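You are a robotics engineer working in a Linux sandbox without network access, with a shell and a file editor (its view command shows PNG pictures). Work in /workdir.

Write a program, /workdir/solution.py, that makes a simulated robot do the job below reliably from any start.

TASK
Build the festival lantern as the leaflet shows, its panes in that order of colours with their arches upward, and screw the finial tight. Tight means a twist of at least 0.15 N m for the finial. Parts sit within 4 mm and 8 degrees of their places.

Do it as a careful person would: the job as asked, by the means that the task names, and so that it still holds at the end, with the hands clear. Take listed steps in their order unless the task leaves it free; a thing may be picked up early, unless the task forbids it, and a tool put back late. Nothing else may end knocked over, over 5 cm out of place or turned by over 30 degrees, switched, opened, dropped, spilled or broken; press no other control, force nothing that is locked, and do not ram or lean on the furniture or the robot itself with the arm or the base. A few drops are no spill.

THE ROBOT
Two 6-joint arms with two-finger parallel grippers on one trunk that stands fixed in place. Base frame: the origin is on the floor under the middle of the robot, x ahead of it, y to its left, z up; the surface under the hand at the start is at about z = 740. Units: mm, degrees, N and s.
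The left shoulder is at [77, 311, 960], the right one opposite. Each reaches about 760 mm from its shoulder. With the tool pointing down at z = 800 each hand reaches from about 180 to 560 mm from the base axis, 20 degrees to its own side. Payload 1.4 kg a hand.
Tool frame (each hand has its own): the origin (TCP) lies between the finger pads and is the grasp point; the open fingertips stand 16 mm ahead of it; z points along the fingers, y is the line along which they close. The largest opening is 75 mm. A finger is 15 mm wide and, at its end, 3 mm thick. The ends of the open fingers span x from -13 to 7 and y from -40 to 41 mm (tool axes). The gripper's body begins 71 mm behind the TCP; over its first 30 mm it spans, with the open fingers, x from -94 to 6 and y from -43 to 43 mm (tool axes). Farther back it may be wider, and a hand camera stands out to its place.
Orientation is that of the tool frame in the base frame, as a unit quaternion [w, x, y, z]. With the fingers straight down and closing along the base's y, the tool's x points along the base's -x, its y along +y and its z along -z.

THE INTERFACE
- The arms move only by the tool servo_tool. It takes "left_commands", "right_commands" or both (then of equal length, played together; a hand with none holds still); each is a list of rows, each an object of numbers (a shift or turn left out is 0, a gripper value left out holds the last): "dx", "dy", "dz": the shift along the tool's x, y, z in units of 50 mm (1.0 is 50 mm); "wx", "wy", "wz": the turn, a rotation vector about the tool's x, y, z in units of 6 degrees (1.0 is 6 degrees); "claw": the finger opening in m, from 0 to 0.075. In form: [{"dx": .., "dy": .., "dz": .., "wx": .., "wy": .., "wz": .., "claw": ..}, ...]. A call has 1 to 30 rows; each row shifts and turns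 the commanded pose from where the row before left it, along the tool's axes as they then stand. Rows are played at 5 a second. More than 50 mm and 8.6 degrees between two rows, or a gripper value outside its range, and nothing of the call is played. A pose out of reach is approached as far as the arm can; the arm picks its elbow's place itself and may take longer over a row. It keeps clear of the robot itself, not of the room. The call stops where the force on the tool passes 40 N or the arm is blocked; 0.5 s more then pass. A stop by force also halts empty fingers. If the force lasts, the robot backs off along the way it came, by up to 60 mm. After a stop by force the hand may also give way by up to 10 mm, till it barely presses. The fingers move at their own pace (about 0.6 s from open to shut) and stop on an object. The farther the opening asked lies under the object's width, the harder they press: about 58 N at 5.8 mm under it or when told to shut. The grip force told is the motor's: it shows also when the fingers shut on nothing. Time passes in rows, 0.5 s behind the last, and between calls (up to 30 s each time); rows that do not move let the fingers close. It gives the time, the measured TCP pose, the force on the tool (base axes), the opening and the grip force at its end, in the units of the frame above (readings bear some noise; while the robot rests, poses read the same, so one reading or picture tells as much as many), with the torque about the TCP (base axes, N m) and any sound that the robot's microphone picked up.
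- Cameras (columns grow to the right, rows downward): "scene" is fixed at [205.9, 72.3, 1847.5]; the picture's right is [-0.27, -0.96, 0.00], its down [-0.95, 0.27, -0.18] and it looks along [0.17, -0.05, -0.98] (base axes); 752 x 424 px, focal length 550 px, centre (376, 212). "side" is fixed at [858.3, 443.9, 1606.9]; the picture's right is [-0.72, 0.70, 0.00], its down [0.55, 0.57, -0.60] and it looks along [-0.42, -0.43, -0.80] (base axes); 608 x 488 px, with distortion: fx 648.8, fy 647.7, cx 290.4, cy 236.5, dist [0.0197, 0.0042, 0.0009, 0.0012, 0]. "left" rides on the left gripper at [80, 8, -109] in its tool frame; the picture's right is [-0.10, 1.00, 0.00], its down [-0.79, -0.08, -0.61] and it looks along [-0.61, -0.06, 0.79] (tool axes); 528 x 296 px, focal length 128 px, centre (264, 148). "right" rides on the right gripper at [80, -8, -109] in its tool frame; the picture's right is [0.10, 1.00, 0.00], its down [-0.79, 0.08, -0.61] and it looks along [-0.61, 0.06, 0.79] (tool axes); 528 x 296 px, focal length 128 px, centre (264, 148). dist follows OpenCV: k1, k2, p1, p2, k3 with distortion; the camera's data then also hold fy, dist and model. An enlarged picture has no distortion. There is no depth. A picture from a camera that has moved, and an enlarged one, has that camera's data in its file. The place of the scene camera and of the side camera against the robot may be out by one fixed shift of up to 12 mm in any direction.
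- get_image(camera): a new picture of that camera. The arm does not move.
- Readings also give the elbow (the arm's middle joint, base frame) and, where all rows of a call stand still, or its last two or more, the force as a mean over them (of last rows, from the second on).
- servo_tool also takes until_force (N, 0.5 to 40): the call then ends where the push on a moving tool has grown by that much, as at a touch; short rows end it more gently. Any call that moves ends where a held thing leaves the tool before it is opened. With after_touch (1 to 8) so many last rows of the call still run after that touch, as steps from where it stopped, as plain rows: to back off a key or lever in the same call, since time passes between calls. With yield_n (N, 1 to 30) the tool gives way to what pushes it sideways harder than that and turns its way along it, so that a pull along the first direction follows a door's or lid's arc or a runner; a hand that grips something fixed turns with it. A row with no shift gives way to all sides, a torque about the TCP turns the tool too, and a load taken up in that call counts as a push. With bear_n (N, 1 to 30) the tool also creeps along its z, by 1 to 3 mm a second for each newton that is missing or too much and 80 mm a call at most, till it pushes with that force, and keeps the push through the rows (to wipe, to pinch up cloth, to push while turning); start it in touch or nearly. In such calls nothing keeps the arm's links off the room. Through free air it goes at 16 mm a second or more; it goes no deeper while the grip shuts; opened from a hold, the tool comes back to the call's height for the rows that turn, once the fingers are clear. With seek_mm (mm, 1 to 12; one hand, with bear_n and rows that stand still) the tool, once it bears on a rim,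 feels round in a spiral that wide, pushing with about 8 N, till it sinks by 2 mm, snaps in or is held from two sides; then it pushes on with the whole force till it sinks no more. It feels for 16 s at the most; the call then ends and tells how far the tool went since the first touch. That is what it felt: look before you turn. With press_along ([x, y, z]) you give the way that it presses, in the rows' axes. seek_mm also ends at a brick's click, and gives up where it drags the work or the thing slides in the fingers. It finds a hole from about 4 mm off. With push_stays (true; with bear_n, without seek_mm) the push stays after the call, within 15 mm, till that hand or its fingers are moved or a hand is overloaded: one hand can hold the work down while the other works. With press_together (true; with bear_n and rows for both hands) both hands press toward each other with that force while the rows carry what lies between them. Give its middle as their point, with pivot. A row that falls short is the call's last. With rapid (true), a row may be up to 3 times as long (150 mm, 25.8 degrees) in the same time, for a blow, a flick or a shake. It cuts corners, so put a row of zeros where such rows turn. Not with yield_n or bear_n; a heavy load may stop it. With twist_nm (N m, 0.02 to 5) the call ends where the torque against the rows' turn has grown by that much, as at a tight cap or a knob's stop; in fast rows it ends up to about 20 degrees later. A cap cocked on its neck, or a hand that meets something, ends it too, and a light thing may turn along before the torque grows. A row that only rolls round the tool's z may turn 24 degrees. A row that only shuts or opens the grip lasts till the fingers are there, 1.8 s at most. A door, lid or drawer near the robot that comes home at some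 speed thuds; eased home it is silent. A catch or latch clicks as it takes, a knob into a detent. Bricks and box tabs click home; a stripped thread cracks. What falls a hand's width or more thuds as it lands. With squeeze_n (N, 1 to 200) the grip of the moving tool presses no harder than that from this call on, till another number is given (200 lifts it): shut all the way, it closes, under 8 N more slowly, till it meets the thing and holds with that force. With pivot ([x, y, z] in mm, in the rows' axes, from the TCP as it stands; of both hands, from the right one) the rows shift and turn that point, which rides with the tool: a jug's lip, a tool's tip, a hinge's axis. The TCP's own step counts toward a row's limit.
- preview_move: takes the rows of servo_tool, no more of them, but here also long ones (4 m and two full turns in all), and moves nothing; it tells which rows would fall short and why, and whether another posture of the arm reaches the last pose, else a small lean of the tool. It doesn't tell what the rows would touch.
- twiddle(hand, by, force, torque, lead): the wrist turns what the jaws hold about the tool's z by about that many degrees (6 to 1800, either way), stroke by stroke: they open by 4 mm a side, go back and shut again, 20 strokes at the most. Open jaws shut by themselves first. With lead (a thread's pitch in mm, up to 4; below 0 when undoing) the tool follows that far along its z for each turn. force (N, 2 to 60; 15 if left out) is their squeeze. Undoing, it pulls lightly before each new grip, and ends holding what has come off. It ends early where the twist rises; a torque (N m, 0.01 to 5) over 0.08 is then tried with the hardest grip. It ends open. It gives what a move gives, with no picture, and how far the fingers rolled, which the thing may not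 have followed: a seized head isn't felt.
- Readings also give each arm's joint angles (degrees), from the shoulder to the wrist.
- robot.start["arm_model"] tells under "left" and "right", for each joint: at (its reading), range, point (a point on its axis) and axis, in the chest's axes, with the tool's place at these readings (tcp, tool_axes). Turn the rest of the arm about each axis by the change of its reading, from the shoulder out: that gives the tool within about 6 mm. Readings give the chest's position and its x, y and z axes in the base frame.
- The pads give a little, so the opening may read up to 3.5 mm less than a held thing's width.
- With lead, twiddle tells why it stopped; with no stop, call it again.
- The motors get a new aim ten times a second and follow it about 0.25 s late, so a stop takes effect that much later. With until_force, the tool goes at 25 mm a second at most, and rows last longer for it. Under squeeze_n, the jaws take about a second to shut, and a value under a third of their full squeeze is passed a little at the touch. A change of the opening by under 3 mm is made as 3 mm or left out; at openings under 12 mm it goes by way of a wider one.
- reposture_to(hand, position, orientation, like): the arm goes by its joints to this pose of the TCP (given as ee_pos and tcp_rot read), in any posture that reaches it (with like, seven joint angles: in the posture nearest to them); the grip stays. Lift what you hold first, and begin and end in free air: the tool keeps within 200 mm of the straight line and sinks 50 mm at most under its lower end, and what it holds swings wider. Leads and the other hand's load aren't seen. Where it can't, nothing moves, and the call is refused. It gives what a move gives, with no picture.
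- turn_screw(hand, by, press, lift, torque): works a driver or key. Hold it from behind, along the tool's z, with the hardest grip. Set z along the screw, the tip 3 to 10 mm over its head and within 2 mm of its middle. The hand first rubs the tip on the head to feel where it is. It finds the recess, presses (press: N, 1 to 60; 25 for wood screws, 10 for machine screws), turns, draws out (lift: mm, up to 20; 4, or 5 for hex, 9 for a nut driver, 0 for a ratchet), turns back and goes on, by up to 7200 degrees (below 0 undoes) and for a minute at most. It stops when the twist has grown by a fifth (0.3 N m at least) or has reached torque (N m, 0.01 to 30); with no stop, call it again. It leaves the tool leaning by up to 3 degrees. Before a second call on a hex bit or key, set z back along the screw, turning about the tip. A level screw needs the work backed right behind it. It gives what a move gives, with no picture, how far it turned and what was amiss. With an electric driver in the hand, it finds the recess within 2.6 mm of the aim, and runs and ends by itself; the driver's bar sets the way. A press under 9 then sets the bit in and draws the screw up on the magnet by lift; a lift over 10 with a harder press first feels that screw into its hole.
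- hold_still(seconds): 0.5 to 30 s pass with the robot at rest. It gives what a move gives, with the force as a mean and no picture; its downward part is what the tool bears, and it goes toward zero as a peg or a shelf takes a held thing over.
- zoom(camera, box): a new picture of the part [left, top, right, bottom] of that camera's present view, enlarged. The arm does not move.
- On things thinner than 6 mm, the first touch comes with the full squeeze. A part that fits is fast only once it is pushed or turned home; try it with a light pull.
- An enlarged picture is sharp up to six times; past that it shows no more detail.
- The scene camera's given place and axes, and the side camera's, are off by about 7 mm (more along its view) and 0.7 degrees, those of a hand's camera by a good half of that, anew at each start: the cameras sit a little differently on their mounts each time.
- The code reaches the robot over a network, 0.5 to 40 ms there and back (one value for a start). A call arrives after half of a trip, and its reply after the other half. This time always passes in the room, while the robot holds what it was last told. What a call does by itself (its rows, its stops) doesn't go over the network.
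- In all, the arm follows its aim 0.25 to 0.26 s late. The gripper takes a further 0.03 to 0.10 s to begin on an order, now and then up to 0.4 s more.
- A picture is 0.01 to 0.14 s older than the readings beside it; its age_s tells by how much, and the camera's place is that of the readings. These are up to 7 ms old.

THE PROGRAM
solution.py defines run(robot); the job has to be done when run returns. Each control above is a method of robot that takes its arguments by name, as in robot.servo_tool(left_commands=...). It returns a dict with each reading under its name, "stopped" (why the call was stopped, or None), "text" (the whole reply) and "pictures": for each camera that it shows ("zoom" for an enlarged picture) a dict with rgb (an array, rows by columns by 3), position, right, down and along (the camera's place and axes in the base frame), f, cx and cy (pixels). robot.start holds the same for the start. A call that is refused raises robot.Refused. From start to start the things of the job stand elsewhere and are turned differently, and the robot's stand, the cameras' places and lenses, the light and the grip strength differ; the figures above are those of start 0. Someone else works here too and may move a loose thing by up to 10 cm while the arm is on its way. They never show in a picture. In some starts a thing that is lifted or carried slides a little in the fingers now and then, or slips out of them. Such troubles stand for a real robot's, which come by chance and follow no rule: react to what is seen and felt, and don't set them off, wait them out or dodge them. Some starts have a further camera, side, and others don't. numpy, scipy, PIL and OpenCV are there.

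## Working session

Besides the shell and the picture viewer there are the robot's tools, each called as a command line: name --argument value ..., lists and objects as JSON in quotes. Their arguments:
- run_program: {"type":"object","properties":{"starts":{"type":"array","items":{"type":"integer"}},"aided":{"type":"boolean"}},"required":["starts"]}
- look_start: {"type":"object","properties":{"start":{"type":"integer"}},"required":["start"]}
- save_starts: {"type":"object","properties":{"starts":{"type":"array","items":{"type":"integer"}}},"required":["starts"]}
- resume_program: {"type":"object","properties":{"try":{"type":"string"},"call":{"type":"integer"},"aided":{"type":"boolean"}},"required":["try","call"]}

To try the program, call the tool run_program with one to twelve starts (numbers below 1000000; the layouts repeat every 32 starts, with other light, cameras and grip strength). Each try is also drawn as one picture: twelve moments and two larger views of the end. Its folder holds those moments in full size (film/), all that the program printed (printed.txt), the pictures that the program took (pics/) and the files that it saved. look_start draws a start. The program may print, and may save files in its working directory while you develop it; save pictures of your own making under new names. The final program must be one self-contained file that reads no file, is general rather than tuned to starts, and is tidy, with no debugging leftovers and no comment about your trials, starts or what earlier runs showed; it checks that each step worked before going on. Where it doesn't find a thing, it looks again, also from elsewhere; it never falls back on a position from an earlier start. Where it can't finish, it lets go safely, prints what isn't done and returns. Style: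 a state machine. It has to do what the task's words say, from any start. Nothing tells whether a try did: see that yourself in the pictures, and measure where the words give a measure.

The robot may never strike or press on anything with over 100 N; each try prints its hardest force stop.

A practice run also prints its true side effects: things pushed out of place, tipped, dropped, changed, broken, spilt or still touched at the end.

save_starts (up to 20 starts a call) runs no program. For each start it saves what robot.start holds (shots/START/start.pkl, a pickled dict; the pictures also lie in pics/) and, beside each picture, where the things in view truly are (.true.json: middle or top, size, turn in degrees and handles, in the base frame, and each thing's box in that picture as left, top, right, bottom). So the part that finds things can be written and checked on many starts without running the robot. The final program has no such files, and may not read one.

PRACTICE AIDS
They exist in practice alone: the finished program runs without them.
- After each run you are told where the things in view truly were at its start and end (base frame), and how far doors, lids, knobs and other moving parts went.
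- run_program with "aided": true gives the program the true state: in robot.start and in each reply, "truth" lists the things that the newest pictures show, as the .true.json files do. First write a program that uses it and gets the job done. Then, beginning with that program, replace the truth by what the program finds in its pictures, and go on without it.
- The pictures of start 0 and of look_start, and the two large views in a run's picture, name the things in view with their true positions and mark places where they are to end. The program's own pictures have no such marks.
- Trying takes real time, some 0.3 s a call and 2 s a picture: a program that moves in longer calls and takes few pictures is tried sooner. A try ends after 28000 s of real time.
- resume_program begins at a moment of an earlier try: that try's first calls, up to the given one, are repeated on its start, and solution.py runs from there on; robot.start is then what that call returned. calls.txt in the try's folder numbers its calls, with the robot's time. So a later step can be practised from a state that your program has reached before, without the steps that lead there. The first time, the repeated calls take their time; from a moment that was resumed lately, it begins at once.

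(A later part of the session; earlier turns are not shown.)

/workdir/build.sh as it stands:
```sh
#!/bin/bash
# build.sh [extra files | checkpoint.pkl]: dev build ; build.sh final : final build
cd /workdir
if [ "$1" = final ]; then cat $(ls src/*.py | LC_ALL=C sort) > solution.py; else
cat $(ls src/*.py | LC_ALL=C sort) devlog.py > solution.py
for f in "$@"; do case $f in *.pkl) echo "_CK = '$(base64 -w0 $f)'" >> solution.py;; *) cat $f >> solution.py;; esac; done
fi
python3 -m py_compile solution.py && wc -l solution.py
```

```bash
cd /workdir && cat src/g_find.py src/e_kit.py
```

```text
# ---------------------------------------------------------------------------- finding things

UPRIGHT, UPSIDE_DOWN, LYING = np.eye(3), turn([180, 0, 0]), turn([0, 90, 0])
RESTS = {   # the ways each part can lie, with the headings that differ
    'holder': [(UPRIGHT, 1), (UPSIDE_DOWN, 1), (LYING, 12)], 'candle': [(UPRIGHT, 1), (LYING, 24)],
    'pillar': [(LYING, 48)], 'ring': [(UPRIGHT @ turn([0, 0, 10 * k]), 1) for k in range(6)],
    'dome': [(UPRIGHT, 1), (turn([0, 140, 0]), 24)], 'bead': [(UPRIGHT, 1), (LYING, 12)],
    'finial': [(UPRIGHT, 1), (LYING, 24), (turn([0, 121, 0]), 24)],
    **{colour: [(LYING, 36), (UPRIGHT, 24)] for colour in PANE_COLOURS},
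}


class Part(Body):
    """A loose part. Its origin is in the middle of its underside."""

    def __init__(self, name, T=None, steady=False):
        super().__init__(name, SOLIDS[name], T)
        self.steady = steady    # in a stand or in the lantern, so that it can serve as a landmark
        self.perched = False    # caught on something over the ground
        self.known = False      # seen from near by since it last came to rest
        self.middle = self.solids[0].middle
        self.skin = np.concatenate([solid.skin(3.0) for solid in self.solids])
        self.radius = np.linalg.norm(self.skin - self.middle, axis=1).max()
        self.half_width = self.skin[:, 1].max()
        self.blur = 0.35 / self.half_width

    @property
    def centre(self):
        return carry(self.world, self.middle)

    def doubt(self, shift, tilt, spin=None, about=None):
        """A covariance of its pose, for shifts along the world's axes and turns about its middle or another point."""
        frame = pose(self.middle if about is None else about, self.world[:3, :3].T)
        return scatter(frame, np.r_[np.broadcast_to(shift, 3), tilt, tilt, tilt if spin is None else spin])

    def doubt_in_hand(self, slide):
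        """A covariance of its pose between two finger pads, where it can slide up or down and pivot."""
        play = 0.2 * slide
        return self.doubt((0, 0, slide), 0) + scatter(inverse(self.T) @ PADS, [play, 0.2, play, 0.3, 1.6 * slide, 0.3])

    def height_over_ground(self, T):
        points = carry(T, self.skin)
        return float((points[:, 2] - ground(points)).min())

    def slide_from(self, T):
        """How far its ends lie from where they would at another pose."""
        ends = [np.zeros(3), 2 * self.middle]
        return float(np.linalg.norm(carry(self.T, ends) - carry(T, ends), axis=1).max())

    def level(self, within):
        """Sets it exactly as it would rest if it lies nearly so on even ground, and tells whether it does."""
        axis, points = self.T[:3, 2], carry(self.T, self.skin)
        if np.ptp(ground(points[points[:, 2] < points[:, 2].min() + 0.4 * self.radius])) > 0:
            return False
        for rest, _ in RESTS[self.name]:
            goal = np.r_[unit(axis[:2]) * norm(rest[:2, 2]), rest[2, 2]]
            rotation = swing_onto(axis, goal) @ self.T[:3, :3]
            if self.name in PANE_COLOURS:
                rotation = swing_onto(rotation[:, 1], rotation[:, 1] * [1, 1, 0]) @ rotation
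            if norm(turn_vector(rotation @ self.T[:3, :3].T)) < within:
                self.T = pose(self.centre - rotation @ self.middle, rotation)
                return True
        return False

    def guises(self):
        """Its pose, and for the bead also the one with its two ends changed over; the more upright first."""
        poses = [self.T] + [self.T @ pose(2 * self.middle, UPSIDE_DOWN)] * (self.name == 'bead')
        return [T for T in poses if T[2, 2] > max(each[2, 2] for each in poses) - 1]

    def land(self, eye):
        """Shifts it along the line of sight till it rests on the ground, for pictures tell little of distance."""
        sight = unit(self.centre - eye)
        self.T = shifted(self.T, sight * np.clip(self.height_over_ground(self.T) / max(-sight[2], 0.5), -8, 8))

    def resting(self, place, rotation):
        """Its pose on the ground with its middle over this place, leaning on the mat's edge where it would."""
        beyond = np.r_[MAT_LOW - place[:2], place[:2] - MAT_HIGH]
        axis = [(0, -1, 0), (1, 0, 0), (0, 1, 0), (-1, 0, 0)][beyond.argmax()]
        poses = []
        for lean in (0, 5, 9, 14, 19, 25) if -3 < beyond.max() < self.radius else (0,):
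            leaning = turn(np.multiply(axis, lean)) @ rotation
            T = pose(np.r_[place[:2], 0] - leaning @ self.middle, leaning)
            poses.append(shifted(T, -self.height_over_ground(T) * UP))
        return min(poses, key=lambda T: carry(T, self.middle)[2])


def ground(points):
    """The height of the table, the mat or the lantern's base under each point."""
    flat = np.asarray(points)[..., :2]
    on_base = (np.abs(flat @ np.array([polar(1, angle)[:2] for angle in (0, 60, 120)]).T) < 76).all(-1)
    return np.where(on_base, FLOOR_Z, np.where(((flat > MAT_LOW) & (flat < MAT_HIGH)).all(-1), 0.0, TABLE_Z))


def find_board(view, height):
    """The board's pose in the frame of the view's camera, from the outline of its blue mat at about this height."""
    cell = 6.0
    x, y = np.mgrid[0:1000:cell, -900:900:cell]
    pixels = view.project(np.stack([x, y, np.full_like(x, height)], -1))
    blue = np.tanh(likelihood(view.colour(pixels), MATERIAL['mat']) - 1.0) * view.inside(pixels)
    best = (-np.inf, None)
    for yaw in range(-30, 31, 2):
        around = np.mgrid[-50:51, -90:91].transpose(1, 2, 0) * cell @ turn([0, 0, yaw])[:2, :2]
        beyond = np.maximum(MAT_LOW - around, around - MAT_HIGH).max(-1)
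        shape = np.where(beyond < 0, 1.0, -1.0) * (np.abs(beyond) < 40)
        score = cv2.filter2D(blue.astype(np.float32), -1, shape.astype(np.float32), borderType=cv2.BORDER_CONSTANT)
        i = np.unravel_index(score.argmax(), score.shape)
        best = max(best, (score[i], spun(yaw, (x[i], y[i], height))), key=lambda pair: pair[0])
    return best[1]


def find_leaflet(view):
    """The leaflet's pose, from its pale lower outline against the table."""
    outline = np.concatenate([np.linspace(a, b, 30) for a, b in (LEAFLET[:2], LEAFLET[[1, 2]], LEAFLET[[0, 3]])])
    outline = outline[outline[:, 2] < 200]
    inward = 7 * np.where(outline[:, 2:] == 0, unit(LEAFLET[3] - LEAFLET[0]), -np.sign(outline * [0, 1, 0]))
    places = np.mgrid[130:280:5, -150:151:6, TABLE_Z:TABLE_Z + 1].reshape(3, -1).T
    best = (-np.inf, None)
    for yaw in range(-22, 23, 2):
        pixels = [view.project(places[:, None] + carry(spun(yaw), outline + side * inward)) for side in (1, -1)]
        inner, outer = (np.tanh((view.colour(each) @ [-1, 1, 0] + 0.44) / 0.08) for each in pixels)
        score = ((inner - outer) * view.inside(pixels[0]) * view.inside(pixels[1])).sum(1)
        best = max(best, (score.max(), spun(yaw, places[score.argmax()])), key=lambda pair: pair[0])
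    return best[1]


def window(view, part, wider, cells):
    """A square grid of pixels round a part, and the size in mm of one of its cells at the part's distance."""
    far = max(carry(inverse(view.camera.world), part.centre)[2], 1.1 * part.radius)
    middle = view.project(part.centre)
    half = wider * part.radius * view.f / far * math.hypot(1, norm(middle - view.centre) / view.f)
    steps = np.linspace(-half, half, cells)
    return middle + np.stack(np.meshgrid(steps, steps), -1), 2 * half / (cells - 1) * far / view.f


def evidence(view, part, others):
    """How much of a part's area in a view (in mm²) looks like it rather than like what lies behind; and that area."""
    pixels, cell = window(view, part, 1.15, 64)
    pixels = pixels[view.inside(pixels)]
    depth, material, _ = view.cast([part], pixels)
    pixels, material, depth = (each[np.isfinite(depth)] for each in (pixels, material, depth))
    behind_depth, behind, _ = view.cast(others, pixels)
    shows = (depth < behind_depth) & (material != behind)
    if not shows.any():
        return 0.0, 0.0
    votes = vote(view.colour(pixels[shows][None])[0], material[shows], behind[shows])
    return float(votes.sum()) * cell ** 2, int(shows.sum()) * cell ** 2


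def borne_out(part, match, views, others):
    """Whether the pictures show a part where a match has put it: by its edges, or by fewer of them and its colours."""
    if match.shows(part):
        return True
    good, area = np.sum([evidence(view, part, others) for view in views], 0)
    return match.support(part)[1] > 0.2 and good > 0.6 * max(area, 50.0)


def likely_places(view, part, others, low, high, count):
    """Places between two corners where a view has the part's colours and the other models do not explain them."""
    cell = 3.0
    x, y = np.mgrid[low[0]:high[0]:cell, low[1]:high[1]:cell]
    points = np.stack([x, y, ground(np.stack([x, y], -1)) + 8.0], -1)
    pixels = view.project(points)
    shows = view.inside(pixels)
    if not shows.any():
        return []
    behind, colour = view.cast(others, pixels[shows])[1], view.colour(pixels)[shows]
    materials = {int(material) for solid in part.solids for material in solid.material} - {MATERIAL['finger'], MATERIAL['bore']}
    gain = np.zeros(x.shape, np.float32)
    gain[shows] = np.max([vote(colour, material, behind) for material in materials], 0) * (behind != MATERIAL['other'])
    spot, around = (cv2.GaussianBlur(np.maximum(gain, 0), (0, 0), size * part.radius / cell) for size in (0.45, 1.3))
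    gain = spot - around
    places = []
    while len(places) < count and gain.max() > 0.03:
        i = np.unravel_index(gain.argmax(), gain.shape)
        places.append((float(gain[i]), view, points[i]))
        gain[np.hypot(x - x[i], y - y[i]) < 1.3 * part.radius] = 0
    return places


def likely_poses(view, part, others, place):
    """For each way that a part can lie, the pose near a place that suits a view best; for two headings if they differ."""
    part.T = part.resting(place, RESTS[part.name][0][0])
    part.T = shifted(part.T, view.on_level(view.project(place), part.centre[2]) - part.centre)
    place = part.centre
    pixels, _ = window(view, part, 2.0, 72)
    colour, (behind_depth, behind, _) = view.colour(pixels), view.cast(others, pixels.reshape(-1, 2))
    shows = view.inside(pixels) & (behind_depth.reshape(72, 72) > norm(place - view.camera.world[:3, 3]) - 2 * part.radius)
    votes = {int(material): (vote(colour, material, behind.reshape(72, 72)) * shows).astype(np.float32)
             for solid in part.solids for material in solid.material}
    found = []
    for rest, headings in RESTS[part.name]:
        tried = []
        for k in range(headings):
            rotation = turn([0, 0, 360 * k / headings]) @ rest
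            part.T = part.resting(place, rotation)
            depth, material, _ = view.cast([part], pixels[14:-14, 14:-14].reshape(-1, 2))
            material = np.where(np.isfinite(depth), material, -1).reshape(44, 44)
            score = sum(cv2.matchTemplate(votes[m], (material == m).astype(np.float32), cv2.TM_CCORR) for m in votes)
            row, column = np.unravel_index(score.argmax(), score.shape)
            moved = view.on_level(view.project(part.centre) + pixels[row, column] - pixels[14, 14], part.centre[2])
            tried.append((float(score.max()), part.resting(moved, rotation)))
        best = max(range(headings), key=lambda k: tried[k][0])
        found += [(tried[k][0], view, tried[k][1]) for k in {best, (best + headings // 2) % headings}]
    return found


def settle(view, part, others):
    """Matches a resting part to a view, freely and then lying flat. Keeps the better, and gives how well it is borne out."""
    def match(shift, tilt, searches):
        part.land(view.camera.world[:3, 3])
        return Match([view], others + [part], {part: part.doubt(shift, tilt, 12)}, searches, [part], 3.0)

    def score(match):
        (good, area), edges = evidence(view, part, others), match.support(within=2.0)[1]
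        least = max(0.35 * area, min(0.25 * part.radius, 0.6 * part.half_width) * part.radius)
        unusual = part.name == 'holder' and part.T[2, 2] < 0.8
        return good * edges * (good > least and edges > 0.4) * (0.7 if unusual else 1.0)

    match((6, 6, 2), 8, [14, 9, 6])
    best = (0.85 * score(match((3, 3, 1.5), 8, [6, 4])), part.T)
    if part.level(22):
        match((3, 3, 0.5), 0.2, [7, 5])
        best = max(best, (score(match((1, 1, 0.3), 0.2, [4])), part.T), key=lambda pair: pair[0])
    part.T = best[1]
    return best[0]


def find_part(views, part, others, low=(-240, -700), high=(340, 480), expected=False):
    """Searches the views for a part that rests between two corners. Sets its pose and tells whether it was found."""
    before, places = part.T, []
    for _, view, place in sorted((each for view in views for each in likely_places(view, part, others, low, high, 4)),
                                 key=lambda each: -each[0]):
        if len(places) < (3 if expected else 7) and all(norm(place - other) > 0.6 * part.radius for _, other in places):
            places.append((view, place))
    poses = sorted((each for view, place in places for each in likely_poses(view, part, others, place)), key=lambda each: -each[0])
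    best = (0.0, before)
    for _, view, T in [(0, views[0], before)] * expected + poses[:6 if expected else 10]:
        part.T = T
        score = settle(view, part, others) * (1.1 if T is before else 1.0)
        best = max(best, (score, part.T), key=lambda pair: pair[0])
    part.T = best[1]
    return best[0] > 0


def find_among(views, part, others, poses, doubt):
    """Matches a part to the views from each of some poses, and keeps the best. Tells whether that one is borne out."""
    best = (0.0, poses[0])
    for T in poses:
        part.T = T
        match = Match(views, others + [part], {part: doubt()}, [18, 11, 7, 4], [part])
        good, area = np.sum([evidence(view, part, others) for view in views], 0)
        count, edges = match.support(within=2.0)
        if good > 0.35 * area and edges > 0.45 and count > 10:
            best = max(best, (good / area * edges * (1.15 if T is poses[0] else 1), part.T), key=lambda pair: pair[0])
    part.T = best[1]
    return best[0] > 0

# ---------------------------------------------------------------------------- the kit and the hands

TABLE_Z, TABLE_LOW, TABLE_HIGH = -9.0, (-230.0, -750.0), (420.0, 480.0)
LEAFLET = np.array([(0, -211, 0), (0, 211, 0), (130, 211, 268), (130, -211, 268)], float)   # about the middle of its foot
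MAT_LOW, MAT_HIGH = np.array([-200.0, -410.0]), np.array([120.0, 410.0])
FLOOR_Z, RIM_Z = 16.0, 28.0     # the top of the lantern's base, and of its sockets and rails
SOCKET_RADIUS = 66.0
SLOT_RADIUS = SOCKET_RADIUS * math.cos(math.pi / 6)
PILLAR_STANDS = [pose((x, y, 0)) for x in (-100, -25, 50) for y in (145, 200)]
PANE_STANDS = [pose((x, y, 0)) for x in (-100, -25, 50) for y in (272, 352)]
PANE_COLOURS = ('green', 'blue', 'pink')    # as on the leaflet: from the back round to the left, twice


def rail(T, profile, material, faces=()):
    """A bar along y beside a pane's foot, with this profile of (x, z)."""
    return Hull(carry(T, [(x, y, z) for x, z in profile for y in (-22.6, 22.6)]), material, faces)


def fixtures():
    """The table, the board, the lantern's base and the stands."""
    tops = [(UP, 'wood')] + [(polar(1, angle, 0.85), 'wood') for angle in range(0, 360, 60)]
    base = [Hull(hexagon(76.2, 0) + hexagon(76.2, 14.1) + hexagon(74.6, FLOOR_Z), 'wood side', tops),
            Lathe([(26.4, FLOOR_Z, 'brass side'), (26.4, 20.4, 'brass'), (23.8, 20.4, 'brass side'), (23.8, FLOOR_Z, '')])]
    for angle in range(0, 360, 60):
        base.append(Lathe([(8.5, FLOOR_Z, 'brass side'), (8.5, RIM_Z, 'brass'), (5.8, RIM_Z, 'brass'),
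                           (4.8, RIM_Z - 1, 'brass side'), (4.8, FLOOR_Z, '')], polar(SOCKET_RADIUS, angle + 30)))
        for side in (0, 180):
            T = spun(angle + side, polar(SLOT_RADIUS, angle))
            profile = [(2.25, FLOOR_Z), (5.65, FLOOR_Z), (5.65, RIM_Z), (3.65, RIM_Z), (2.25, RIM_Z - 1.4)]
            base.append(rail(T, profile, 'brass side', [(UP, 'brass'), (T[:3, :3] @ [-1, 0, 1], 'brass')]))
    stands = [Lathe([(9.45, 0, 'stand'), (9.45, 11.8, 'stand'), (5, 11.8, 'stand'), (5, 0, '')], T[:3, 3])
              for T in PILLAR_STANDS]
    stands += [rail(T @ spun(side), [(2.4, 0), (5.3, 0), (5.3, 11), (2.4, 11)], 'stand')
               for T in PANE_STANDS for side in (0, 180)]
    return [Body('table', [Hull(box((*TABLE_LOW, -40), (*TABLE_HIGH, TABLE_Z)), 'table')]),
            Body('board', [Hull(box((*MAT_LOW, TABLE_Z), (*MAT_HIGH, 0)), 'board', [(UP, 'mat')])]),
            Body('base', base), Body('stands', stands)]


def pane_solids(colour):
    arch = [(18, 15.5), (18, 60), (15, 69), (0, 79.5)]
    window = [(x, side * y, z) for x in (-2.05, 2.05) for side in (-1, 1) for y, z in arch]
    return [Hull(box((-2, -23.5, 0), (2, 23.5, 86)), colour, [((1, 0, 0), 'frame'), ((-1, 0, 0), 'frame')]),
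            Hull(window, colour)]


SOLIDS = {
    'holder': [Lathe([(0, 0, 'gilt'), (23, 0, 'gilt'), (23, 16, 'brass'), (19.7, 16, 'gilt'), (19.7, 8, 'brass'),
                      (0, 8, '')])],
    'candle': [Lathe([(0, 0, 'wax'), (19, 0, 'wax'), (19, 29.8, 'wax'), (18.1, 30.7, 'wax'), (1.5, 30.7, 'flame'),
                      (4.5, 38.5, 'flame'), (3.6, 45, 'flame'), (0, 52, '')])],
    'pillar': [Lathe([(0, 0, 'gilt'), (3.4, 0, 'gilt'), (4.5, 2.5, 'gilt'), (4.5, 12, 'wood side'), (7.2, 12, 'wood side'),
                      (7.2, 14.5, 'frame'), (7.2, 19, 'wood side'), (7.2, 83, 'frame'), (7.2, 87.5, 'wood side'),
                      (7.2, 90, 'wood side'), (3.9, 90, 'gilt'), (3.9, 100, 'gilt'), (0.8, 106, 'gilt'), (0, 106, '')])],
    'ring': [Hull(hexagon(71, 0) + hexagon(71, 12), 'wood side', [(UP, 'wood'), (-UP, 'wood')],
                  [(0, 0, 45.8)] + [(*polar(SOCKET_RADIUS, 30 + 60 * k)[:2], 4.5) for k in range(6)])],
    'dome': [Lathe([(0, 0, 'gilt'), (44, 0, 'gilt'), (44, 7.2, 'gilt'), (52, 7.2, 'gilt'), (52, 10, 'gilt'), (47.6, 10, 'red')]
                   + [(47.6 * math.cos(a), 16 + 36.8 * math.sin(a), 'red') for a in np.linspace(0.02, 1.25, 8)]
                   + [(11.2, 51.9, 'gilt'), (11.2, 54.6, 'gilt'), (8.8, 54.6, 'gilt'), (8.8, 68, 'gilt'),
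                      (2.9, 68, 'gilt'), (2.9, 88, 'gilt'), (1.5, 90, 'gilt'), (0, 90, '')])],
    'bead': [Lathe([(3.5, 1.2, 'bead'), (4.8, 0, 'bead'), (9.1, 0, 'bead'), (12.6, 3, 'bead'), (12.6, 11.3, 'bead'),
                    (9.1, 14.3, 'bead'), (4.8, 14.3, 'bead'), (3.5, 13.1, 'finger'), (3.5, 1.2, '')])],
    'finial': [Lathe([(0, 12, 'bore'), (3.3, 12, 'bore'), (3.3, 0, 'gilt'), (10, 0, 'gilt'), (12.75, 2.2, 'gilt'),
                      (12.75, 14, 'gilt'), (6, 20.3, 'gilt'), (0.9, 34, 'gilt'), (0, 34, '')])],
    **{colour: pane_solids(colour) for colour in PANE_COLOURS},
}

PADS = pose((0.8, 0, 12))   # where the fingers take things, in the tool's frame
FINGER = ((16, -5, 6.7, 2.7), (-11.8, -26.1, 7.4, 7.1), (-44.5, -62, 7, 21.2), (-60, -94, 7, 27))  # z, x, x, thickness


@functools.cache
def hand_solids(gap):
    """The fingers at this opening, the gripper's body and the wrist, in the tool's frame."""
    solids = [Hull(box((-94, -45, -101), (7, 45, -60)), 'finger'), Hull(box((-80, -36, -200), (-10, 36, -101)), 'finger')]
    for side in (1, -1):
        rings = [[(x, side * (gap / 2 + y), z) for x in (low, high) for y in (0, thick)] for z, low, high, thick in FINGER]
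        solids += [Hull(a + b, 'finger') for a, b in zip(rings, rings[1:])]
    return solids


CAMERA_SOLIDS = [Hull(box((-12, -12, -27), (12, 12, -3)), 'finger'),     # its case and its stalk, in its own frame
                 Hull(np.r_[box((-6, -10, -21), (6, -10, -9)), box((-6, -85, 20), (6, -85, 32))], 'finger')]
```

```bash
cd /workdir && ./build.sh && cat st.py
```

```text
2375 solution.py
# st.py RUN [start]: one line per step with setbacks
import sys,re,glob
for d in sorted(glob.glob(f'/workdir/runs/{sys.argv[1]}_*'+(sys.argv[2] if len(sys.argv)>2 else '')),key=lambda d:(len(d),d)):
    try: L=open(d+'/log.txt').read().split('\n')
    except Exception: continue
    out=[]; 
    for i,l in enumerate(L):
        c=l[1:5].strip()
        if 'STATE choose' in l: 
            m=l.split('choose')[1].strip(); out.append(m[:3]) if m else None
        elif 'SETBACK' in l: out.append(f'<{c} '+l.split('SETBACK ')[1].replace('the ','')[:70]+'>')
        elif 'STATE give_up' in l: out.append('GIVEUP')
        elif 'Traceback' in l: out.append('CRASH '+' / '.join(x.strip() for x in L[i:] if x and not x.startswith('['))[-260:])
        elif 'TEXT' in l: out.append(f'({c} '+l.split('TEXT ')[1][:20]+')')
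        elif 'STATE thread' in l: out.append('THREAD')
        elif 'STATE run_down' in l: out[-1] += '.'
        elif 'STATE tighten' in l: out[-1] += '!'
        elif 'is tight' in l: out.append(l.split('tight:')[1])
        elif 'STATE finish' in l: out.append('FINISH')
    print(d.split('/')[-1],L[-2][:13],' '.join(out)[:int(sys.argv[3]) if len(sys.argv)>3 else 1100])
```

run_program --starts '[32,35,39,41,34,43]' --aided true

```text
start 32: the program ran to its end; ended at 1032 s after 903 calls; force stops 0; side effects: lantern holder on the floor; picture: runs/034_start32/film.png
truly, at the start (base frame, mm): lantern pillar middle [365.0, 115.0, 802.0], turned -90.0 degrees; lantern pane middle [365.0, 242.0, 792.0], turned -90.0 degrees; lantern pillar middle [440.0, 115.0, 802.0], turned -90.0 degrees; lantern pane middle [440.0, 322.0, 792.0], turned -90.0 degrees; lantern pillar middle [515.0, 115.0, 802.0], turned -90.0 degrees; lantern pane middle [440.0, 242.0, 792.0], turned -90.0 degrees; lantern pillar middle [365.0, 170.0, 802.0], turned -90.0 degrees; lantern pane middle [515.0, 322.0, 792.0], turned -90.0 degrees; lantern pillar middle [440.0, 170.0, 802.0], turned -90.0 degrees; lantern pane middle [515.0, 242.0, 792.0], turned -90.0 degrees; lantern pillar middle [515.0, 170.0, 802.0], turned -90.0 degrees; lantern pane middle [365.0, 322.0, 792.0], turned -90.0 degrees; candle holder middle [579.0, 41.0, 757.0], turned 87.0 degrees; battery candle middle [244.0, -191.0, 766.0], turned -164.0 degrees; roof ring middle [480.0, -230.0, 755.0], turned -90.0 degrees; lantern dome middle [413.0, -434.0, 794.0], turned 62.0 degrees
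truly, at the end (base frame, mm): lantern pillar middle [644.0, 150.0, 814.0], turned 144.0 degrees; lantern pane middle [364.0, 242.0, 792.0], turned -90.0 degrees; lantern pillar middle [638.0, -88.0, 748.0], turned -51.0 degrees; lantern pane middle [439.0, 322.0, 792.0], turned -90.0 degrees; lantern pillar middle [574.0, 8.0, 761.0], turned 17.0 degrees; lantern pane middle [439.0, 242.0, 792.0], turned -90.0 degrees; lantern pillar middle [552.0, -23.0, 756.0], turned 11.0 degrees; lantern pane middle [514.0, 322.0, 792.0], turned -90.0 degrees; lantern pillar middle [331.0, -103.0, 756.0], turned 90.0 degrees; lantern pane middle [514.0, 242.0, 792.0], turned -90.0 degrees; lantern pillar middle [514.0, 170.0, 802.0], turned -90.0 degrees; lantern pane middle [364.0, 322.0, 792.0], turned -90.0 degrees; candle holder middle [-1156.0, -713.0, 8.0], turned 55.0 degrees; battery candle middle [476.0, -64.0, 775.0], turned -62.0 degrees; roof ring middle [480.0, -230.0, 755.0], turned -90.0 degrees; lantern dome middle [413.0, -434.0, 794.0], turned 62.0 degrees
  r = _umath_linalg.det(a, signature=signature)
Not done: pillar, pillar, pillar, pillar, pillar, pillar, pink, green, blue, blue, green, pink, ring, dome, bead, finial

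start 35: the program ran to its end; ended at 1040 s after 1125 calls; force stops 0; side effects: none; picture: runs/034_start35/film.png
truly, at the start (base frame, mm): lantern pillar middle [465.0, 215.0, 802.0], turned -90.0 degrees; lantern pane middle [465.0, 342.0, 792.0], turned -90.0 degrees; lantern pillar middle [540.0, 215.0, 802.0], turned -90.0 degrees; lantern pane middle [540.0, 422.0, 792.0], turned -90.0 degrees; lantern pillar middle [615.0, 215.0, 802.0], turned -90.0 degrees; lantern pane middle [540.0, 342.0, 792.0], turned -90.0 degrees; lantern pillar middle [465.0, 270.0, 802.0], turned -90.0 degrees; lantern pane middle [615.0, 422.0, 792.0], turned -90.0 degrees; lantern pillar middle [540.0, 270.0, 802.0], turned -90.0 degrees; lantern pane middle [615.0, 342.0, 792.0], turned -90.0 degrees; lantern pillar middle [615.0, 270.0, 802.0], turned -90.0 degrees; lantern pane middle [465.0, 422.0, 792.0], turned -90.0 degrees; candle holder middle [434.0, 47.0, 757.0], turned 87.0 degrees; battery candle middle [351.0, -155.0, 771.0], turned 16.0 degrees; roof ring middle [517.0, -179.0, 755.0], turned -14.0 degrees; lantern dome middle [454.0, -382.0, 790.0], turned 48.0 degrees
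truly, at the end (base frame, mm): lantern pillar middle [624.0, 38.0, 818.0], turned -106.0 degrees; lantern pane middle [596.0, 21.0, 808.0], turned -149.0 degrees; lantern pillar middle [568.0, 4.0, 818.0], turned -118.0 degrees; lantern pane middle [461.0, 244.0, 772.0], turned 126.0 degrees; lantern pillar middle [510.0, 36.0, 818.0], turned -119.0 degrees; lantern pane middle [539.0, 20.0, 808.0], turned 151.0 degrees; lantern pillar middle [623.0, 104.0, 818.0], turned -109.0 degrees; lantern pane middle [539.0, 118.0, 808.0], turned -149.0 degrees; lantern pillar middle [565.0, 136.0, 818.0], turned -108.0 degrees; lantern pane middle [622.0, 72.0, 808.0], turned -89.0 degrees; lantern pillar middle [509.0, 102.0, 818.0], turned -118.0 degrees; lantern pane middle [594.0, 120.0, 808.0], turned 151.0 degrees; candle holder middle [567.0, 69.0, 773.0], turned 76.0 degrees; battery candle middle [566.0, 69.0, 799.0], turned 75.0 degrees; roof ring middle [517.0, -179.0, 755.0], turned -14.0 degrees; lantern dome middle [454.0, -382.0, 790.0], turned 48.0 degrees
Not done: green, ring, dome, bead, finial

start 39: the program ran to its end; ended at 1583 s after 1472 calls; force stops 0; side effects: none; picture: runs/034_start39/film.png
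truly, at the start (base frame, mm): lantern pillar middle [415.0, 65.0, 802.0], turned -90.0 degrees; lantern pane middle [415.0, 192.0, 792.0], turned -90.0 degrees; lantern pillar middle [490.0, 65.0, 802.0], turned -90.0 degrees; lantern pane middle [490.0, 272.0, 792.0], turned -90.0 degrees; lantern pillar middle [565.0, 65.0, 802.0], turned -90.0 degrees; lantern pane middle [490.0, 192.0, 792.0], turned -90.0 degrees; lantern pillar middle [415.0, 120.0, 802.0], turned -90.0 degrees; lantern pane middle [565.0, 272.0, 792.0], turned -90.0 degrees; lantern pillar middle [490.0, 120.0, 802.0], turned -90.0 degrees; lantern pane middle [565.0, 192.0, 792.0], turned -90.0 degrees; lantern pillar middle [565.0, 120.0, 802.0], turned -90.0 degrees; lantern pane middle [415.0, 272.0, 792.0], turned -90.0 degrees; candle holder middle [504.0, -482.0, 757.0], turned 40.0 degrees; battery candle middle [325.0, -13.0, 775.0], turned -143.0 degrees; roof ring middle [514.0, -318.0, 755.0], turned 90.0 degrees; lantern dome middle [633.0, -473.0, 794.0], turned 87.0 degrees
truly, at the end (base frame, mm): lantern pillar middle [572.0, -113.0, 818.0], turned -133.0 degrees; lantern pane middle [543.0, -128.0, 808.0], turned -150.0 degrees; lantern pillar middle [573.0, -47.0, 818.0], turned -93.0 degrees; lantern pane middle [460.0, -78.0, 808.0], turned -90.0 degrees; lantern pillar middle [516.0, -14.0, 818.0], turned -122.0 degrees; lantern pane middle [544.0, -32.0, 808.0], turned -30.0 degrees; lantern pillar middle [515.0, -146.0, 818.0], turned -122.0 degrees; lantern pane middle [489.0, -31.0, 808.0], turned -150.0 degrees; lantern pillar middle [458.0, -112.0, 818.0], turned -129.0 degrees; lantern pane middle [571.0, -80.0, 808.0], turned -90.0 degrees; lantern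 pillar middle [459.0, -46.0, 818.0], turned -128.0 degrees; lantern pane middle [487.0, -127.0, 808.0], turned -30.0 degrees; candle holder middle [516.0, -79.0, 773.0], turned -100.0 degrees; battery candle middle [515.0, -78.0, 799.0], turned 46.0 degrees; roof ring middle [515.0, -80.0, 861.0], turned 89.0 degrees; lantern dome middle [514.0, -80.0, 905.0], turned 101.0 degrees
The finial is tight: 0.27 N m.
The lantern is built.

start 41: the program ran to its end; ended at 508 s after 668 calls; force stops 0; side effects: none; picture: runs/034_start41/film.png
truly, at the start (base frame, mm): lantern pillar middle [315.0, 115.0, 802.0], turned -90.0 degrees; lantern pane middle [315.0, 242.0, 792.0], turned -90.0 degrees; lantern pillar middle [390.0, 115.0, 802.0], turned -90.0 degrees; lantern pane middle [390.0, 322.0, 792.0], turned -90.0 degrees; lantern pillar middle [465.0, 115.0, 802.0], turned -90.0 degrees; lantern pane middle [390.0, 242.0, 792.0], turned -90.0 degrees; lantern pillar middle [315.0, 170.0, 802.0], turned -90.0 degrees; lantern pane middle [465.0, 322.0, 792.0], turned -90.0 degrees; lantern pillar middle [390.0, 170.0, 802.0], turned -90.0 degrees; lantern pane middle [465.0, 242.0, 792.0], turned -90.0 degrees; lantern pillar middle [465.0, 170.0, 802.0], turned -90.0 degrees; lantern pane middle [315.0, 322.0, 792.0], turned -90.0 degrees; candle holder middle [241.0, -38.0, 757.0], turned 87.0 degrees; battery candle middle [200.0, -336.0, 771.0], turned 48.0 degrees; roof ring middle [357.0, -230.0, 755.0], turned 98.0 degrees; lantern dome middle [422.0, -401.0, 794.0], turned 175.0 degrees
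truly, at the end (base frame, mm): lantern pillar middle [315.0, 115.0, 802.0], turned -90.0 degrees; lantern pane middle [315.0, 242.0, 792.0], turned -90.0 degrees; lantern pillar middle [390.0, 115.0, 802.0], turned -90.0 degrees; lantern pane middle [390.0, 322.0, 792.0], turned -90.0 degrees; lantern pillar middle [465.0, 115.0, 802.0], turned -90.0 degrees; lantern pane middle [390.0, 242.0, 792.0], turned -90.0 degrees; lantern pillar middle [315.0, 170.0, 802.0], turned -90.0 degrees; lantern pane middle [465.0, 322.0, 792.0], turned -90.0 degrees; lantern pillar middle [390.0, 170.0, 802.0], turned -90.0 degrees; lantern pane middle [465.0, 242.0, 792.0], turned -90.0 degrees; lantern pillar middle [465.0, 170.0, 802.0], turned -90.0 degrees; lantern pane middle [315.0, 322.0, 792.0], turned -90.0 degrees; candle holder middle [250.0, -30.0, 757.0], turned 105.0 degrees; battery candle middle [199.0, -336.0, 771.0], turned 48.0 degrees; roof ring middle [357.0, -230.0, 755.0], turned 98.0 degrees; lantern dome middle [422.0, -401.0, 794.0], turned 175.0 degrees
Not done: holder, candle, pillar, pillar, pillar, pillar, pillar, pillar, pink, green, blue, blue, green, pink, ring, dome, bead, finial

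start 34: the program ran to its end; ended at 672 s after 571 calls; force stops 0; side effects: none; picture: runs/034_start34/film.png
truly, at the start (base frame, mm): lantern pillar middle [365.0, 65.0, 802.0], turned -90.0 degrees; lantern pane middle [365.0, 192.0, 792.0], turned -90.0 degrees; lantern pillar middle [440.0, 65.0, 802.0], turned -90.0 degrees; lantern pane middle [440.0, 272.0, 792.0], turned -90.0 degrees; lantern pillar middle [515.0, 65.0, 802.0], turned -90.0 degrees; lantern pane middle [440.0, 192.0, 792.0], turned -90.0 degrees; lantern pillar middle [365.0, 120.0, 802.0], turned -90.0 degrees; lantern pane middle [515.0, 272.0, 792.0], turned -90.0 degrees; lantern pillar middle [440.0, 120.0, 802.0], turned -90.0 degrees; lantern pane middle [515.0, 192.0, 792.0], turned -90.0 degrees; lantern pillar middle [515.0, 120.0, 802.0], turned -90.0 degrees; lantern pane middle [365.0, 272.0, 792.0], turned -90.0 degrees; candle holder middle [329.0, -5.0, 757.0], turned 96.0 degrees; battery candle middle [245.0, -17.0, 770.0], turned -35.0 degrees; roof ring middle [455.0, -347.0, 755.0], turned -90.0 degrees; lantern dome middle [481.0, -522.0, 790.0], turned 106.0 degrees
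truly, at the end (base frame, mm): lantern pillar middle [523.0, -113.0, 818.0], turned -131.0 degrees; lantern pane middle [365.0, 192.0, 792.0], turned -90.0 degrees; lantern pillar middle [497.0, -1.0, 756.0], turned -119.0 degrees; lantern pane middle [440.0, 272.0, 792.0], turned -90.0 degrees; lantern pillar middle [408.0, -113.0, 818.0], turned -140.0 degrees; lantern pane middle [440.0, 192.0, 792.0], turned -90.0 degrees; lantern pillar middle [465.0, -146.0, 818.0], turned -132.0 degrees; lantern pane middle [515.0, 272.0, 792.0], turned -90.0 degrees; lantern pillar middle [522.0, -47.0, 818.0], turned -120.0 degrees; lantern pane middle [515.0, 192.0, 792.0], turned -90.0 degrees; lantern pillar middle [615.0, 124.0, 748.0], turned -159.0 degrees; lantern pane middle [365.0, 272.0, 792.0], turned -90.0 degrees; candle holder middle [465.0, -80.0, 773.0], turned 78.0 degrees; battery candle middle [464.0, -80.0, 799.0], turned -134.0 degrees; roof ring middle [455.0, -347.0, 755.0], turned -90.0 degrees; lantern dome middle [481.0, -522.0, 790.0], turned 106.0 degrees
Not done: pillar, pillar, pink, green, blue, blue, green, pink, ring, dome, bead, finial

start 43: the program ran to its end; ended at 628 s after 622 calls; force stops 0; side effects: none; picture: runs/034_start43/film.png
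truly, at the start (base frame, mm): lantern pillar middle [415.0, 165.0, 802.0], turned -90.0 degrees; lantern pane middle [415.0, 292.0, 792.0], turned -90.0 degrees; lantern pillar middle [490.0, 165.0, 802.0], turned -90.0 degrees; lantern pane middle [490.0, 372.0, 792.0], turned -90.0 degrees; lantern pillar middle [565.0, 165.0, 802.0], turned -90.0 degrees; lantern pane middle [490.0, 292.0, 792.0], turned -90.0 degrees; lantern pillar middle [415.0, 220.0, 802.0], turned -90.0 degrees; lantern pane middle [565.0, 372.0, 792.0], turned -90.0 degrees; lantern pillar middle [490.0, 220.0, 802.0], turned -90.0 degrees; lantern pane middle [565.0, 292.0, 792.0], turned -90.0 degrees; lantern pillar middle [565.0, 220.0, 802.0], turned -90.0 degrees; lantern pane middle [415.0, 372.0, 792.0], turned -90.0 degrees; candle holder middle [304.0, -38.0, 754.0], turned -35.0 degrees; battery candle middle [385.0, -404.0, 771.0], turned 54.0 degrees; roof ring middle [569.0, -205.0, 755.0], turned -70.0 degrees; lantern dome middle [622.0, -410.0, 791.0], turned 9.0 degrees
truly, at the end (base frame, mm): lantern pillar middle [573.0, -10.0, 818.0], turned -132.0 degrees; lantern pane middle [545.0, -28.0, 808.0], turned -148.0 degrees; lantern pillar middle [520.0, 128.0, 757.0], turned -83.0 degrees; lantern pane middle [604.0, 69.0, 761.0], turned -136.0 degrees; lantern pillar middle [548.0, 31.0, 780.0], turned 148.0 degrees; lantern pane middle [490.0, 292.0, 792.0], turned -90.0 degrees; lantern pillar middle [518.0, -46.0, 818.0], turned -144.0 degrees; lantern pane middle [565.0, 372.0, 792.0], turned -90.0 degrees; lantern pillar middle [395.0, -106.0, 757.0], turned -71.0 degrees; lantern pane middle [565.0, 292.0, 792.0], turned -90.0 degrees; lantern pillar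 middle [382.0, -18.0, 757.0], turned 109.0 degrees; lantern pane middle [415.0, 372.0, 792.0], turned -90.0 degrees; candle holder middle [515.0, 20.0, 773.0], turned 120.0 degrees; battery candle middle [514.0, 20.0, 799.0], turned 118.0 degrees; roof ring middle [569.0, -205.0, 755.0], turned -70.0 degrees; lantern dome middle [622.0, -410.0, 791.0], turned 9.0 degrees
Not done: green, blue, blue, green, pink, ring, dome, bead, finial
```

```bash
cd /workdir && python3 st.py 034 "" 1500
```

```text
034_start32 [ 903 1032.4] hol can (231 heard: thud, thud) <234 check pillar does not sit in its place> <261 fetch pillar is not where it was> <347 check pillar does not sit in its place> <355 fetch pillar is not where it was> <381 fetch pillar is not where it was> <396 fetch pillar is not where it was> <479 check pillar does not sit in its place> <593 check pillar does not sit in its place> (641 heard: thud) <723 check pillar does not sit in its place> <748 fetch pillar is not where it was> <824 check pillar does not sit in its place> <866 fetch pillar has slid in fingers> <876 fit pillar does not go home> <887 fit pillar does not go home> <898 fit pillar does not go home> GIVEUP FINISH
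034_start34 [ 571  672.3] hol can pil pil <272 carry right arm was stopped: stopped in row 5 (right hand): held thing> pil pil <396 carry left arm was stopped: stopped in row 5 (left hand): held thing l> <412 plan no hand can bring pillar to its place> <424 plan no hand can bring pillar to its place> <436 plan no hand can bring pillar to its place> <448 plan no hand can bring pillar to its place> <460 plan no hand can bring pillar to its place> <472 plan no hand can bring pillar to its place> <484 plan no hand can bring pillar to its place> <496 plan no hand can bring pillar to its place> <508 plan no hand can bring pillar to its place> <520 plan no hand can bring pillar to its place> <532 plan no hand can bring pillar to its place> <544 plan no hand can bring pillar to its place> <556 plan no hand can bring pillar to its place> <568 plan no hand can bring pillar to its place> GIVEUP FINISH
034_start35 [1125 1040.4] hol can pil pil pil pil pil pil <510 fetch green is not where it was> <546 carry hand has no room for green> gre pin blu blu <836 carry hand has no room for pink> pin <945 carry left arm was stopped: stopped in row 13 (left hand): held thing > <962 fetch green is not where it was> <974 fetch green is not where it was> <983 fetch green is not where it was> <990 fetch green is not where it was> <1005 fetch green is not where it was> <1017 fetch green is not where it was> <1033 fetch green is not where it was> <1051 fetch green is not where it was> <1057 fetch green is not where it was> <1066 fetch green is not where it was> <1082 fetch green is not where it was> <1094 fetch green is not where it was> <1110 fetch green is not where it was> <1122 fetch green is not where it was> GIVEUP FINISH
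034_start39 [1472 1582.8] hol can pil pil pil pil pil pil pin <531 fetch green is not where it was> <555 fetch green is not where it was> <571 fetch green is not where it was> <585 fetch green is not where it was> <604 carry hand has no room for green> <736 check green does not sit in its place> gre blu blu gre pin rin dom bea THREAD................!  0.27 N m. fin FINISH
034_start41 [ 668  508.4] <67 fetch holder is not to be seen in hand> <78 carry holder is not to be seen in hand> <92 carry holder is not to be seen in hand> <100 carry holder is not to be seen in hand> <112 fit holder is not to be seen in hand> <276 fit holder does not go in> <360 fit holder does not go in> <405 fetch holder is not to be seen in hand> <411 carry holder is not to be seen in hand> <419 carry holder is not to be seen in hand> <428 carry holder is not to be seen in hand> <441 fit holder is not to be seen in hand> <455 fit holder is not to be seen in hand> <555 fit holder does not go in> <661 fit holder does not go in> GIVEUP FINISH
034_start43 [ 622  627.8] hol can pil pil pil pil pil pil pin <522 fetch green is not where it was> <539 fetch green is not where it was> <568 carry green has slid in fingers> <574 carry green has slid in fingers> <592 fit green has slid in fingers> <598 carry green has slid in fingers> <604 carry green has slid in fingers> <610 carry green has slid in fingers> <616 carry green has slid in fingers> <616 plan green cannot be put anywhere as it is held> <616 plan green cannot be put anywhere as it is held> <616 plan green cannot be put anywhere as it is held> <616 plan green cannot be put anywhere as it is held> <616 plan green cannot be put anywhere as it is held> <616 plan green cannot be put anywhere as it is held> GIVEUP FINISH
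```

View /workdir/runs/034_start39/film.png

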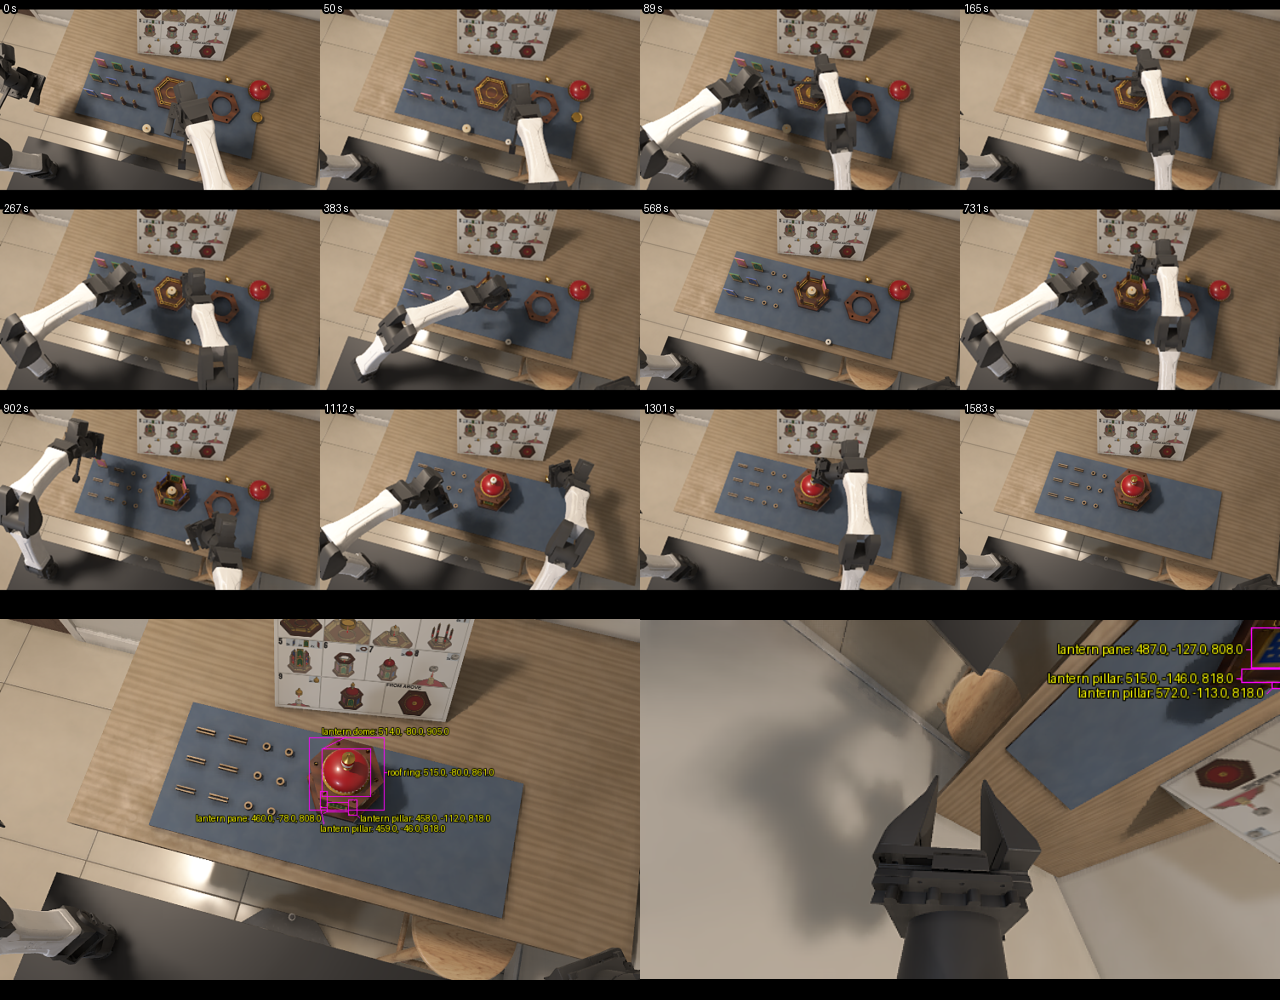

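```bash
cd /workdir && for d in runs/034_*; do echo $d $(stat -c %y $d/log.txt | cut -c12-19) $(tail -1 $d/log.txt); done; stat -c %y solution.py; awk '{c=substr($0,2,4)+0} c>=195 && c<=236' runs/034_start32/log.txt | cut -c1-230 | head -90
```

```text
runs/034_start32 00:30:54 [ 903 1032.4] END cpu 374.477022669
runs/034_start34 00:21:18 [ 571 672.3] END cpu 323.166639327
runs/034_start35 00:34:22 [1125 1040.4] END cpu 323.323530536
runs/034_start39 01:06:43 [1472 1582.8] END cpu 434.93603573
runs/034_start41 00:24:49 [ 668 508.4] END cpu 196.091112055
runs/034_start43 00:24:49 [ 622 627.8] END cpu 216.779743106
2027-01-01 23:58:28.546993324 +0000
[ 197  234.9]  obs51 r tcp [ 56.37 -33.74 108.44] d [-0.02 -0.63 -0.01 -0.05 -0.02  0.04] sup 1711/0.89 0.9s
[ 197  234.9]       pillar [ 57.81 -32.78  29.23] ax[0.13 0.05] | est-true [-0.07  0.26  0.23] tilt 0 moved [-0.03 -0.18  0.08 -0.   -0.08 -0.  ] sup 141/0.87
[ 198  237.1]    play r n3 claw None  tcp [ 56.46 -32.96 104.84] err [-0.47 -1.61  1.33] 0.35 F [0.9 0.5 1.9] M [-0.03  0.01 -0.01] gap 13.8
[ 201  237.1]  obs52 r tcp [ 56.84 -32.64 105.22] d [-0.62  0.08  0.02 -0.04 -0.05  0.05] sup 1739/0.89 0.9s
[ 201  237.1]       pillar [ 57.93 -32.04  26.17] ax[0.38 0.32] | est-true [0.29 0.26 0.17] tilt 1 moved [-0.37 -0.79  0.15 -0.58  0.26 -0.  ] sup 131/0.83
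[ 202  239.6]    play r n5 claw None  tcp [ 57.59 -33.65  95.08] err [ 0.2  -2.55  1.57] 0.34 F [ 0.3 -0.4  4.6] M [-0.06  0.12  0.04] gap 13.8
[ 205  239.6]  obs53 r tcp [ 57.18 -32.67  95.39] d [-0.31  1.05 -0.14 -0.04  0.01 -0.05] sup 1767/0.88 1.0s
[ 205  239.6]       pillar [ 57.33 -32.79  16.38] ax[1.07 0.85] | est-true [ 0.32 -0.01  0.36] tilt 1 moved [-0.46 -0.88  0.04 -0.64  0.33  0.  ] sup 109/0.75
[ 205  239.6] STATE release pillar
[ 208  239.6]  obs54 r tcp [ 56.98 -32.89  95.43] d [ 0.19 -0.08 -0.22  0.06 -0.05  0.  ] sup 1385/0.88 1.0s
[ 208  239.6]       pillar [ 57.65 -32.9   15.99] ax[0.73 0.83] | est-true [ 0.32 -0.14 -0.02] tilt 1 moved [-0.14  0.01 -0.01  0.14  0.1   0.  ] sup 135/0.73
[ 209  242.7]    play r n2 claw None  tcp [ 57.49 -33.31  95.53] err [ 0.37 -1.77  0.8 ] 0.27 F [-0.9 -0.8  3. ] M [-0.04  0.12 -0.01] gap 13.8
[ 212  242.7]  obs55 r tcp [ 57.   -33.1   95.45] d [ 0.29  0.43 -0.14 -0.02  0.06 -0.07] sup 1375/0.87 1.0s
[ 212  242.7]       pillar [ 57.69 -32.94  15.98] ax[0.74 0.73] | est-true [ 0.38 -0.27 -0.03] tilt 1 moved [-0.11  0.01 -0.02  0.02 -0.32 -0.01] sup 136/0.74
[ 213  244.7]    play r n2 claw None  tcp [ 57.37 -33.25  95.65] err [ 0.06 -1.58  0.13] 0.28 F [-1.7  0.2  0.8] M [ 0.   -0.04 -0.03] gap 13.8
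[ 216  244.7]  obs56 r tcp [ 57.36 -33.3   95.42] d [ 0.18 -0.04  0.15 -0.05  0.07  0.06] sup 1370/0.86 1.0s
[ 216  244.7]       pillar [ 57.73 -33.01  16.  ] ax[0.95 0.62] | est-true [ 0.6  -0.44 -0.01] tilt 1 moved [-0.06 -0.02  0.    0.07  0.02  0.  ] sup 135/0.72
[ 217  246.6]    play r n2 claw None  tcp [ 57.36 -33.6   96.02] err [-0.17 -1.91  0.04] 0.52 F [-1.7 -0.3  0.5] M [ 0.01  0.05 -0.02] gap 13.8
[ 220  246.6]  obs57 r tcp [ 57.62 -33.5   95.6 ] d [ 0.06 -0.05  0.5  -0.01 -0.08  0.  ] sup 1372/0.87 1.0s
[ 220  246.6]       pillar [ 57.81 -33.15  16.1 ] ax[1.11 0.55] | est-true [-0.16 -0.64 -0.91] tilt 1 moved [ 0.08 -0.08  0.1  -0.25  0.12 -0.  ] sup 139/0.75
[ 221  248.6]    play r n2 claw None  tcp [ 57.42 -33.49  95.61] err [-0.12 -1.75 -0.56] 0.42 F [ 0.8  0.5 -0.2] M [-0.01 -0.01 -0.03] gap 13.8
[ 224  248.6]  obs58 r tcp [ 57.43 -33.58  95.47] d [ 0.11 -0.08  0.08 -0.01  0.04 -0.02] sup 1365/0.86 0.9s
[ 224  248.6]       pillar [ 57.81 -33.1   16.  ] ax[0.91 0.44] | est-true [ 0.65  0.31 -0.  ] tilt 1 moved [ 0.09 -0.2   0.   -0.08 -0.07 -0.  ] sup 134/0.73
[ 225  250.5]    play r n2 claw None  tcp [ 57.53 -33.77  95.47] err [-0.02 -2.15 -0.57] 0.42 F [ 0.3 -0.1  1. ] M [ 0.    0.   -0.04] gap 13.8
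[ 228  250.5]  obs59 r tcp [ 57.44 -33.54  95.46] d [-0.02  0.25  0.04 -0.01  0.   -0.02] sup 1378/0.87 1.0s
[ 228  250.5]       pillar [ 57.81 -33.04  15.99] ax[0.88 0.42] | est-true [ 0.62  0.35 -0.01] tilt 1 moved [ 0.1  -0.2  -0.01 -0.27 -0.27 -0.01] sup 138/0.75
[ 229  252.4]    play r n2 claw None  tcp [ 57.35 -32.85  95.35] err [-0.21 -1.36 -0.67] 0.34 F [-1.8 -0.4 -0.2] M [-0.01  0.    0.01] gap 13.8
[ 230  253.8]    play r n3 claw 30.4  tcp [ 60.22 -35.08  98.31] err [ 2.62 -3.66  2.39] 0.99 F [ 0.4 -0.3 -0.4] M [-0.02  0.03  0.03] gap 29.8
[ 231  255.3]    TEXT heard: thud, thud
[ 231  255.3]    play r n5 claw None  tcp [ 52.41 -40.23 129.05] err [ 0.96 -1.68 -1.44] 0.35 F [ 0.3  0.4 -1.4] M [-0.02  0.02 -0.02] gap 29.8
[ 231  255.3] STATE check pillar
[ 234  255.3]  obs60 r tcp [ 52.78 -41.29 128.91] d [ 0.27 -1.09 -0.03  0.25  0.06  0.13] sup 460/0.28 1.1s
[ 234  255.3]       pillar [ 57.71 -32.7   16.  ] ax[ 0.11 -0.08] | est-true [   8.81 -177.77   16.  ] tilt 0 moved [-0.13 -0.01 -0.   -0.01  0.12  0.  ] sup 0/0.00
[ 234  255.3] SETBACK check the pillar does not sit in its place
[ 234  255.3] PRINT Setback: the pillar does not sit in its place
[ 234  255.3] STATE recover pillar
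[ 234  255.3] STATE recover pillar
[ 234  255.3] STATE search pillar
```

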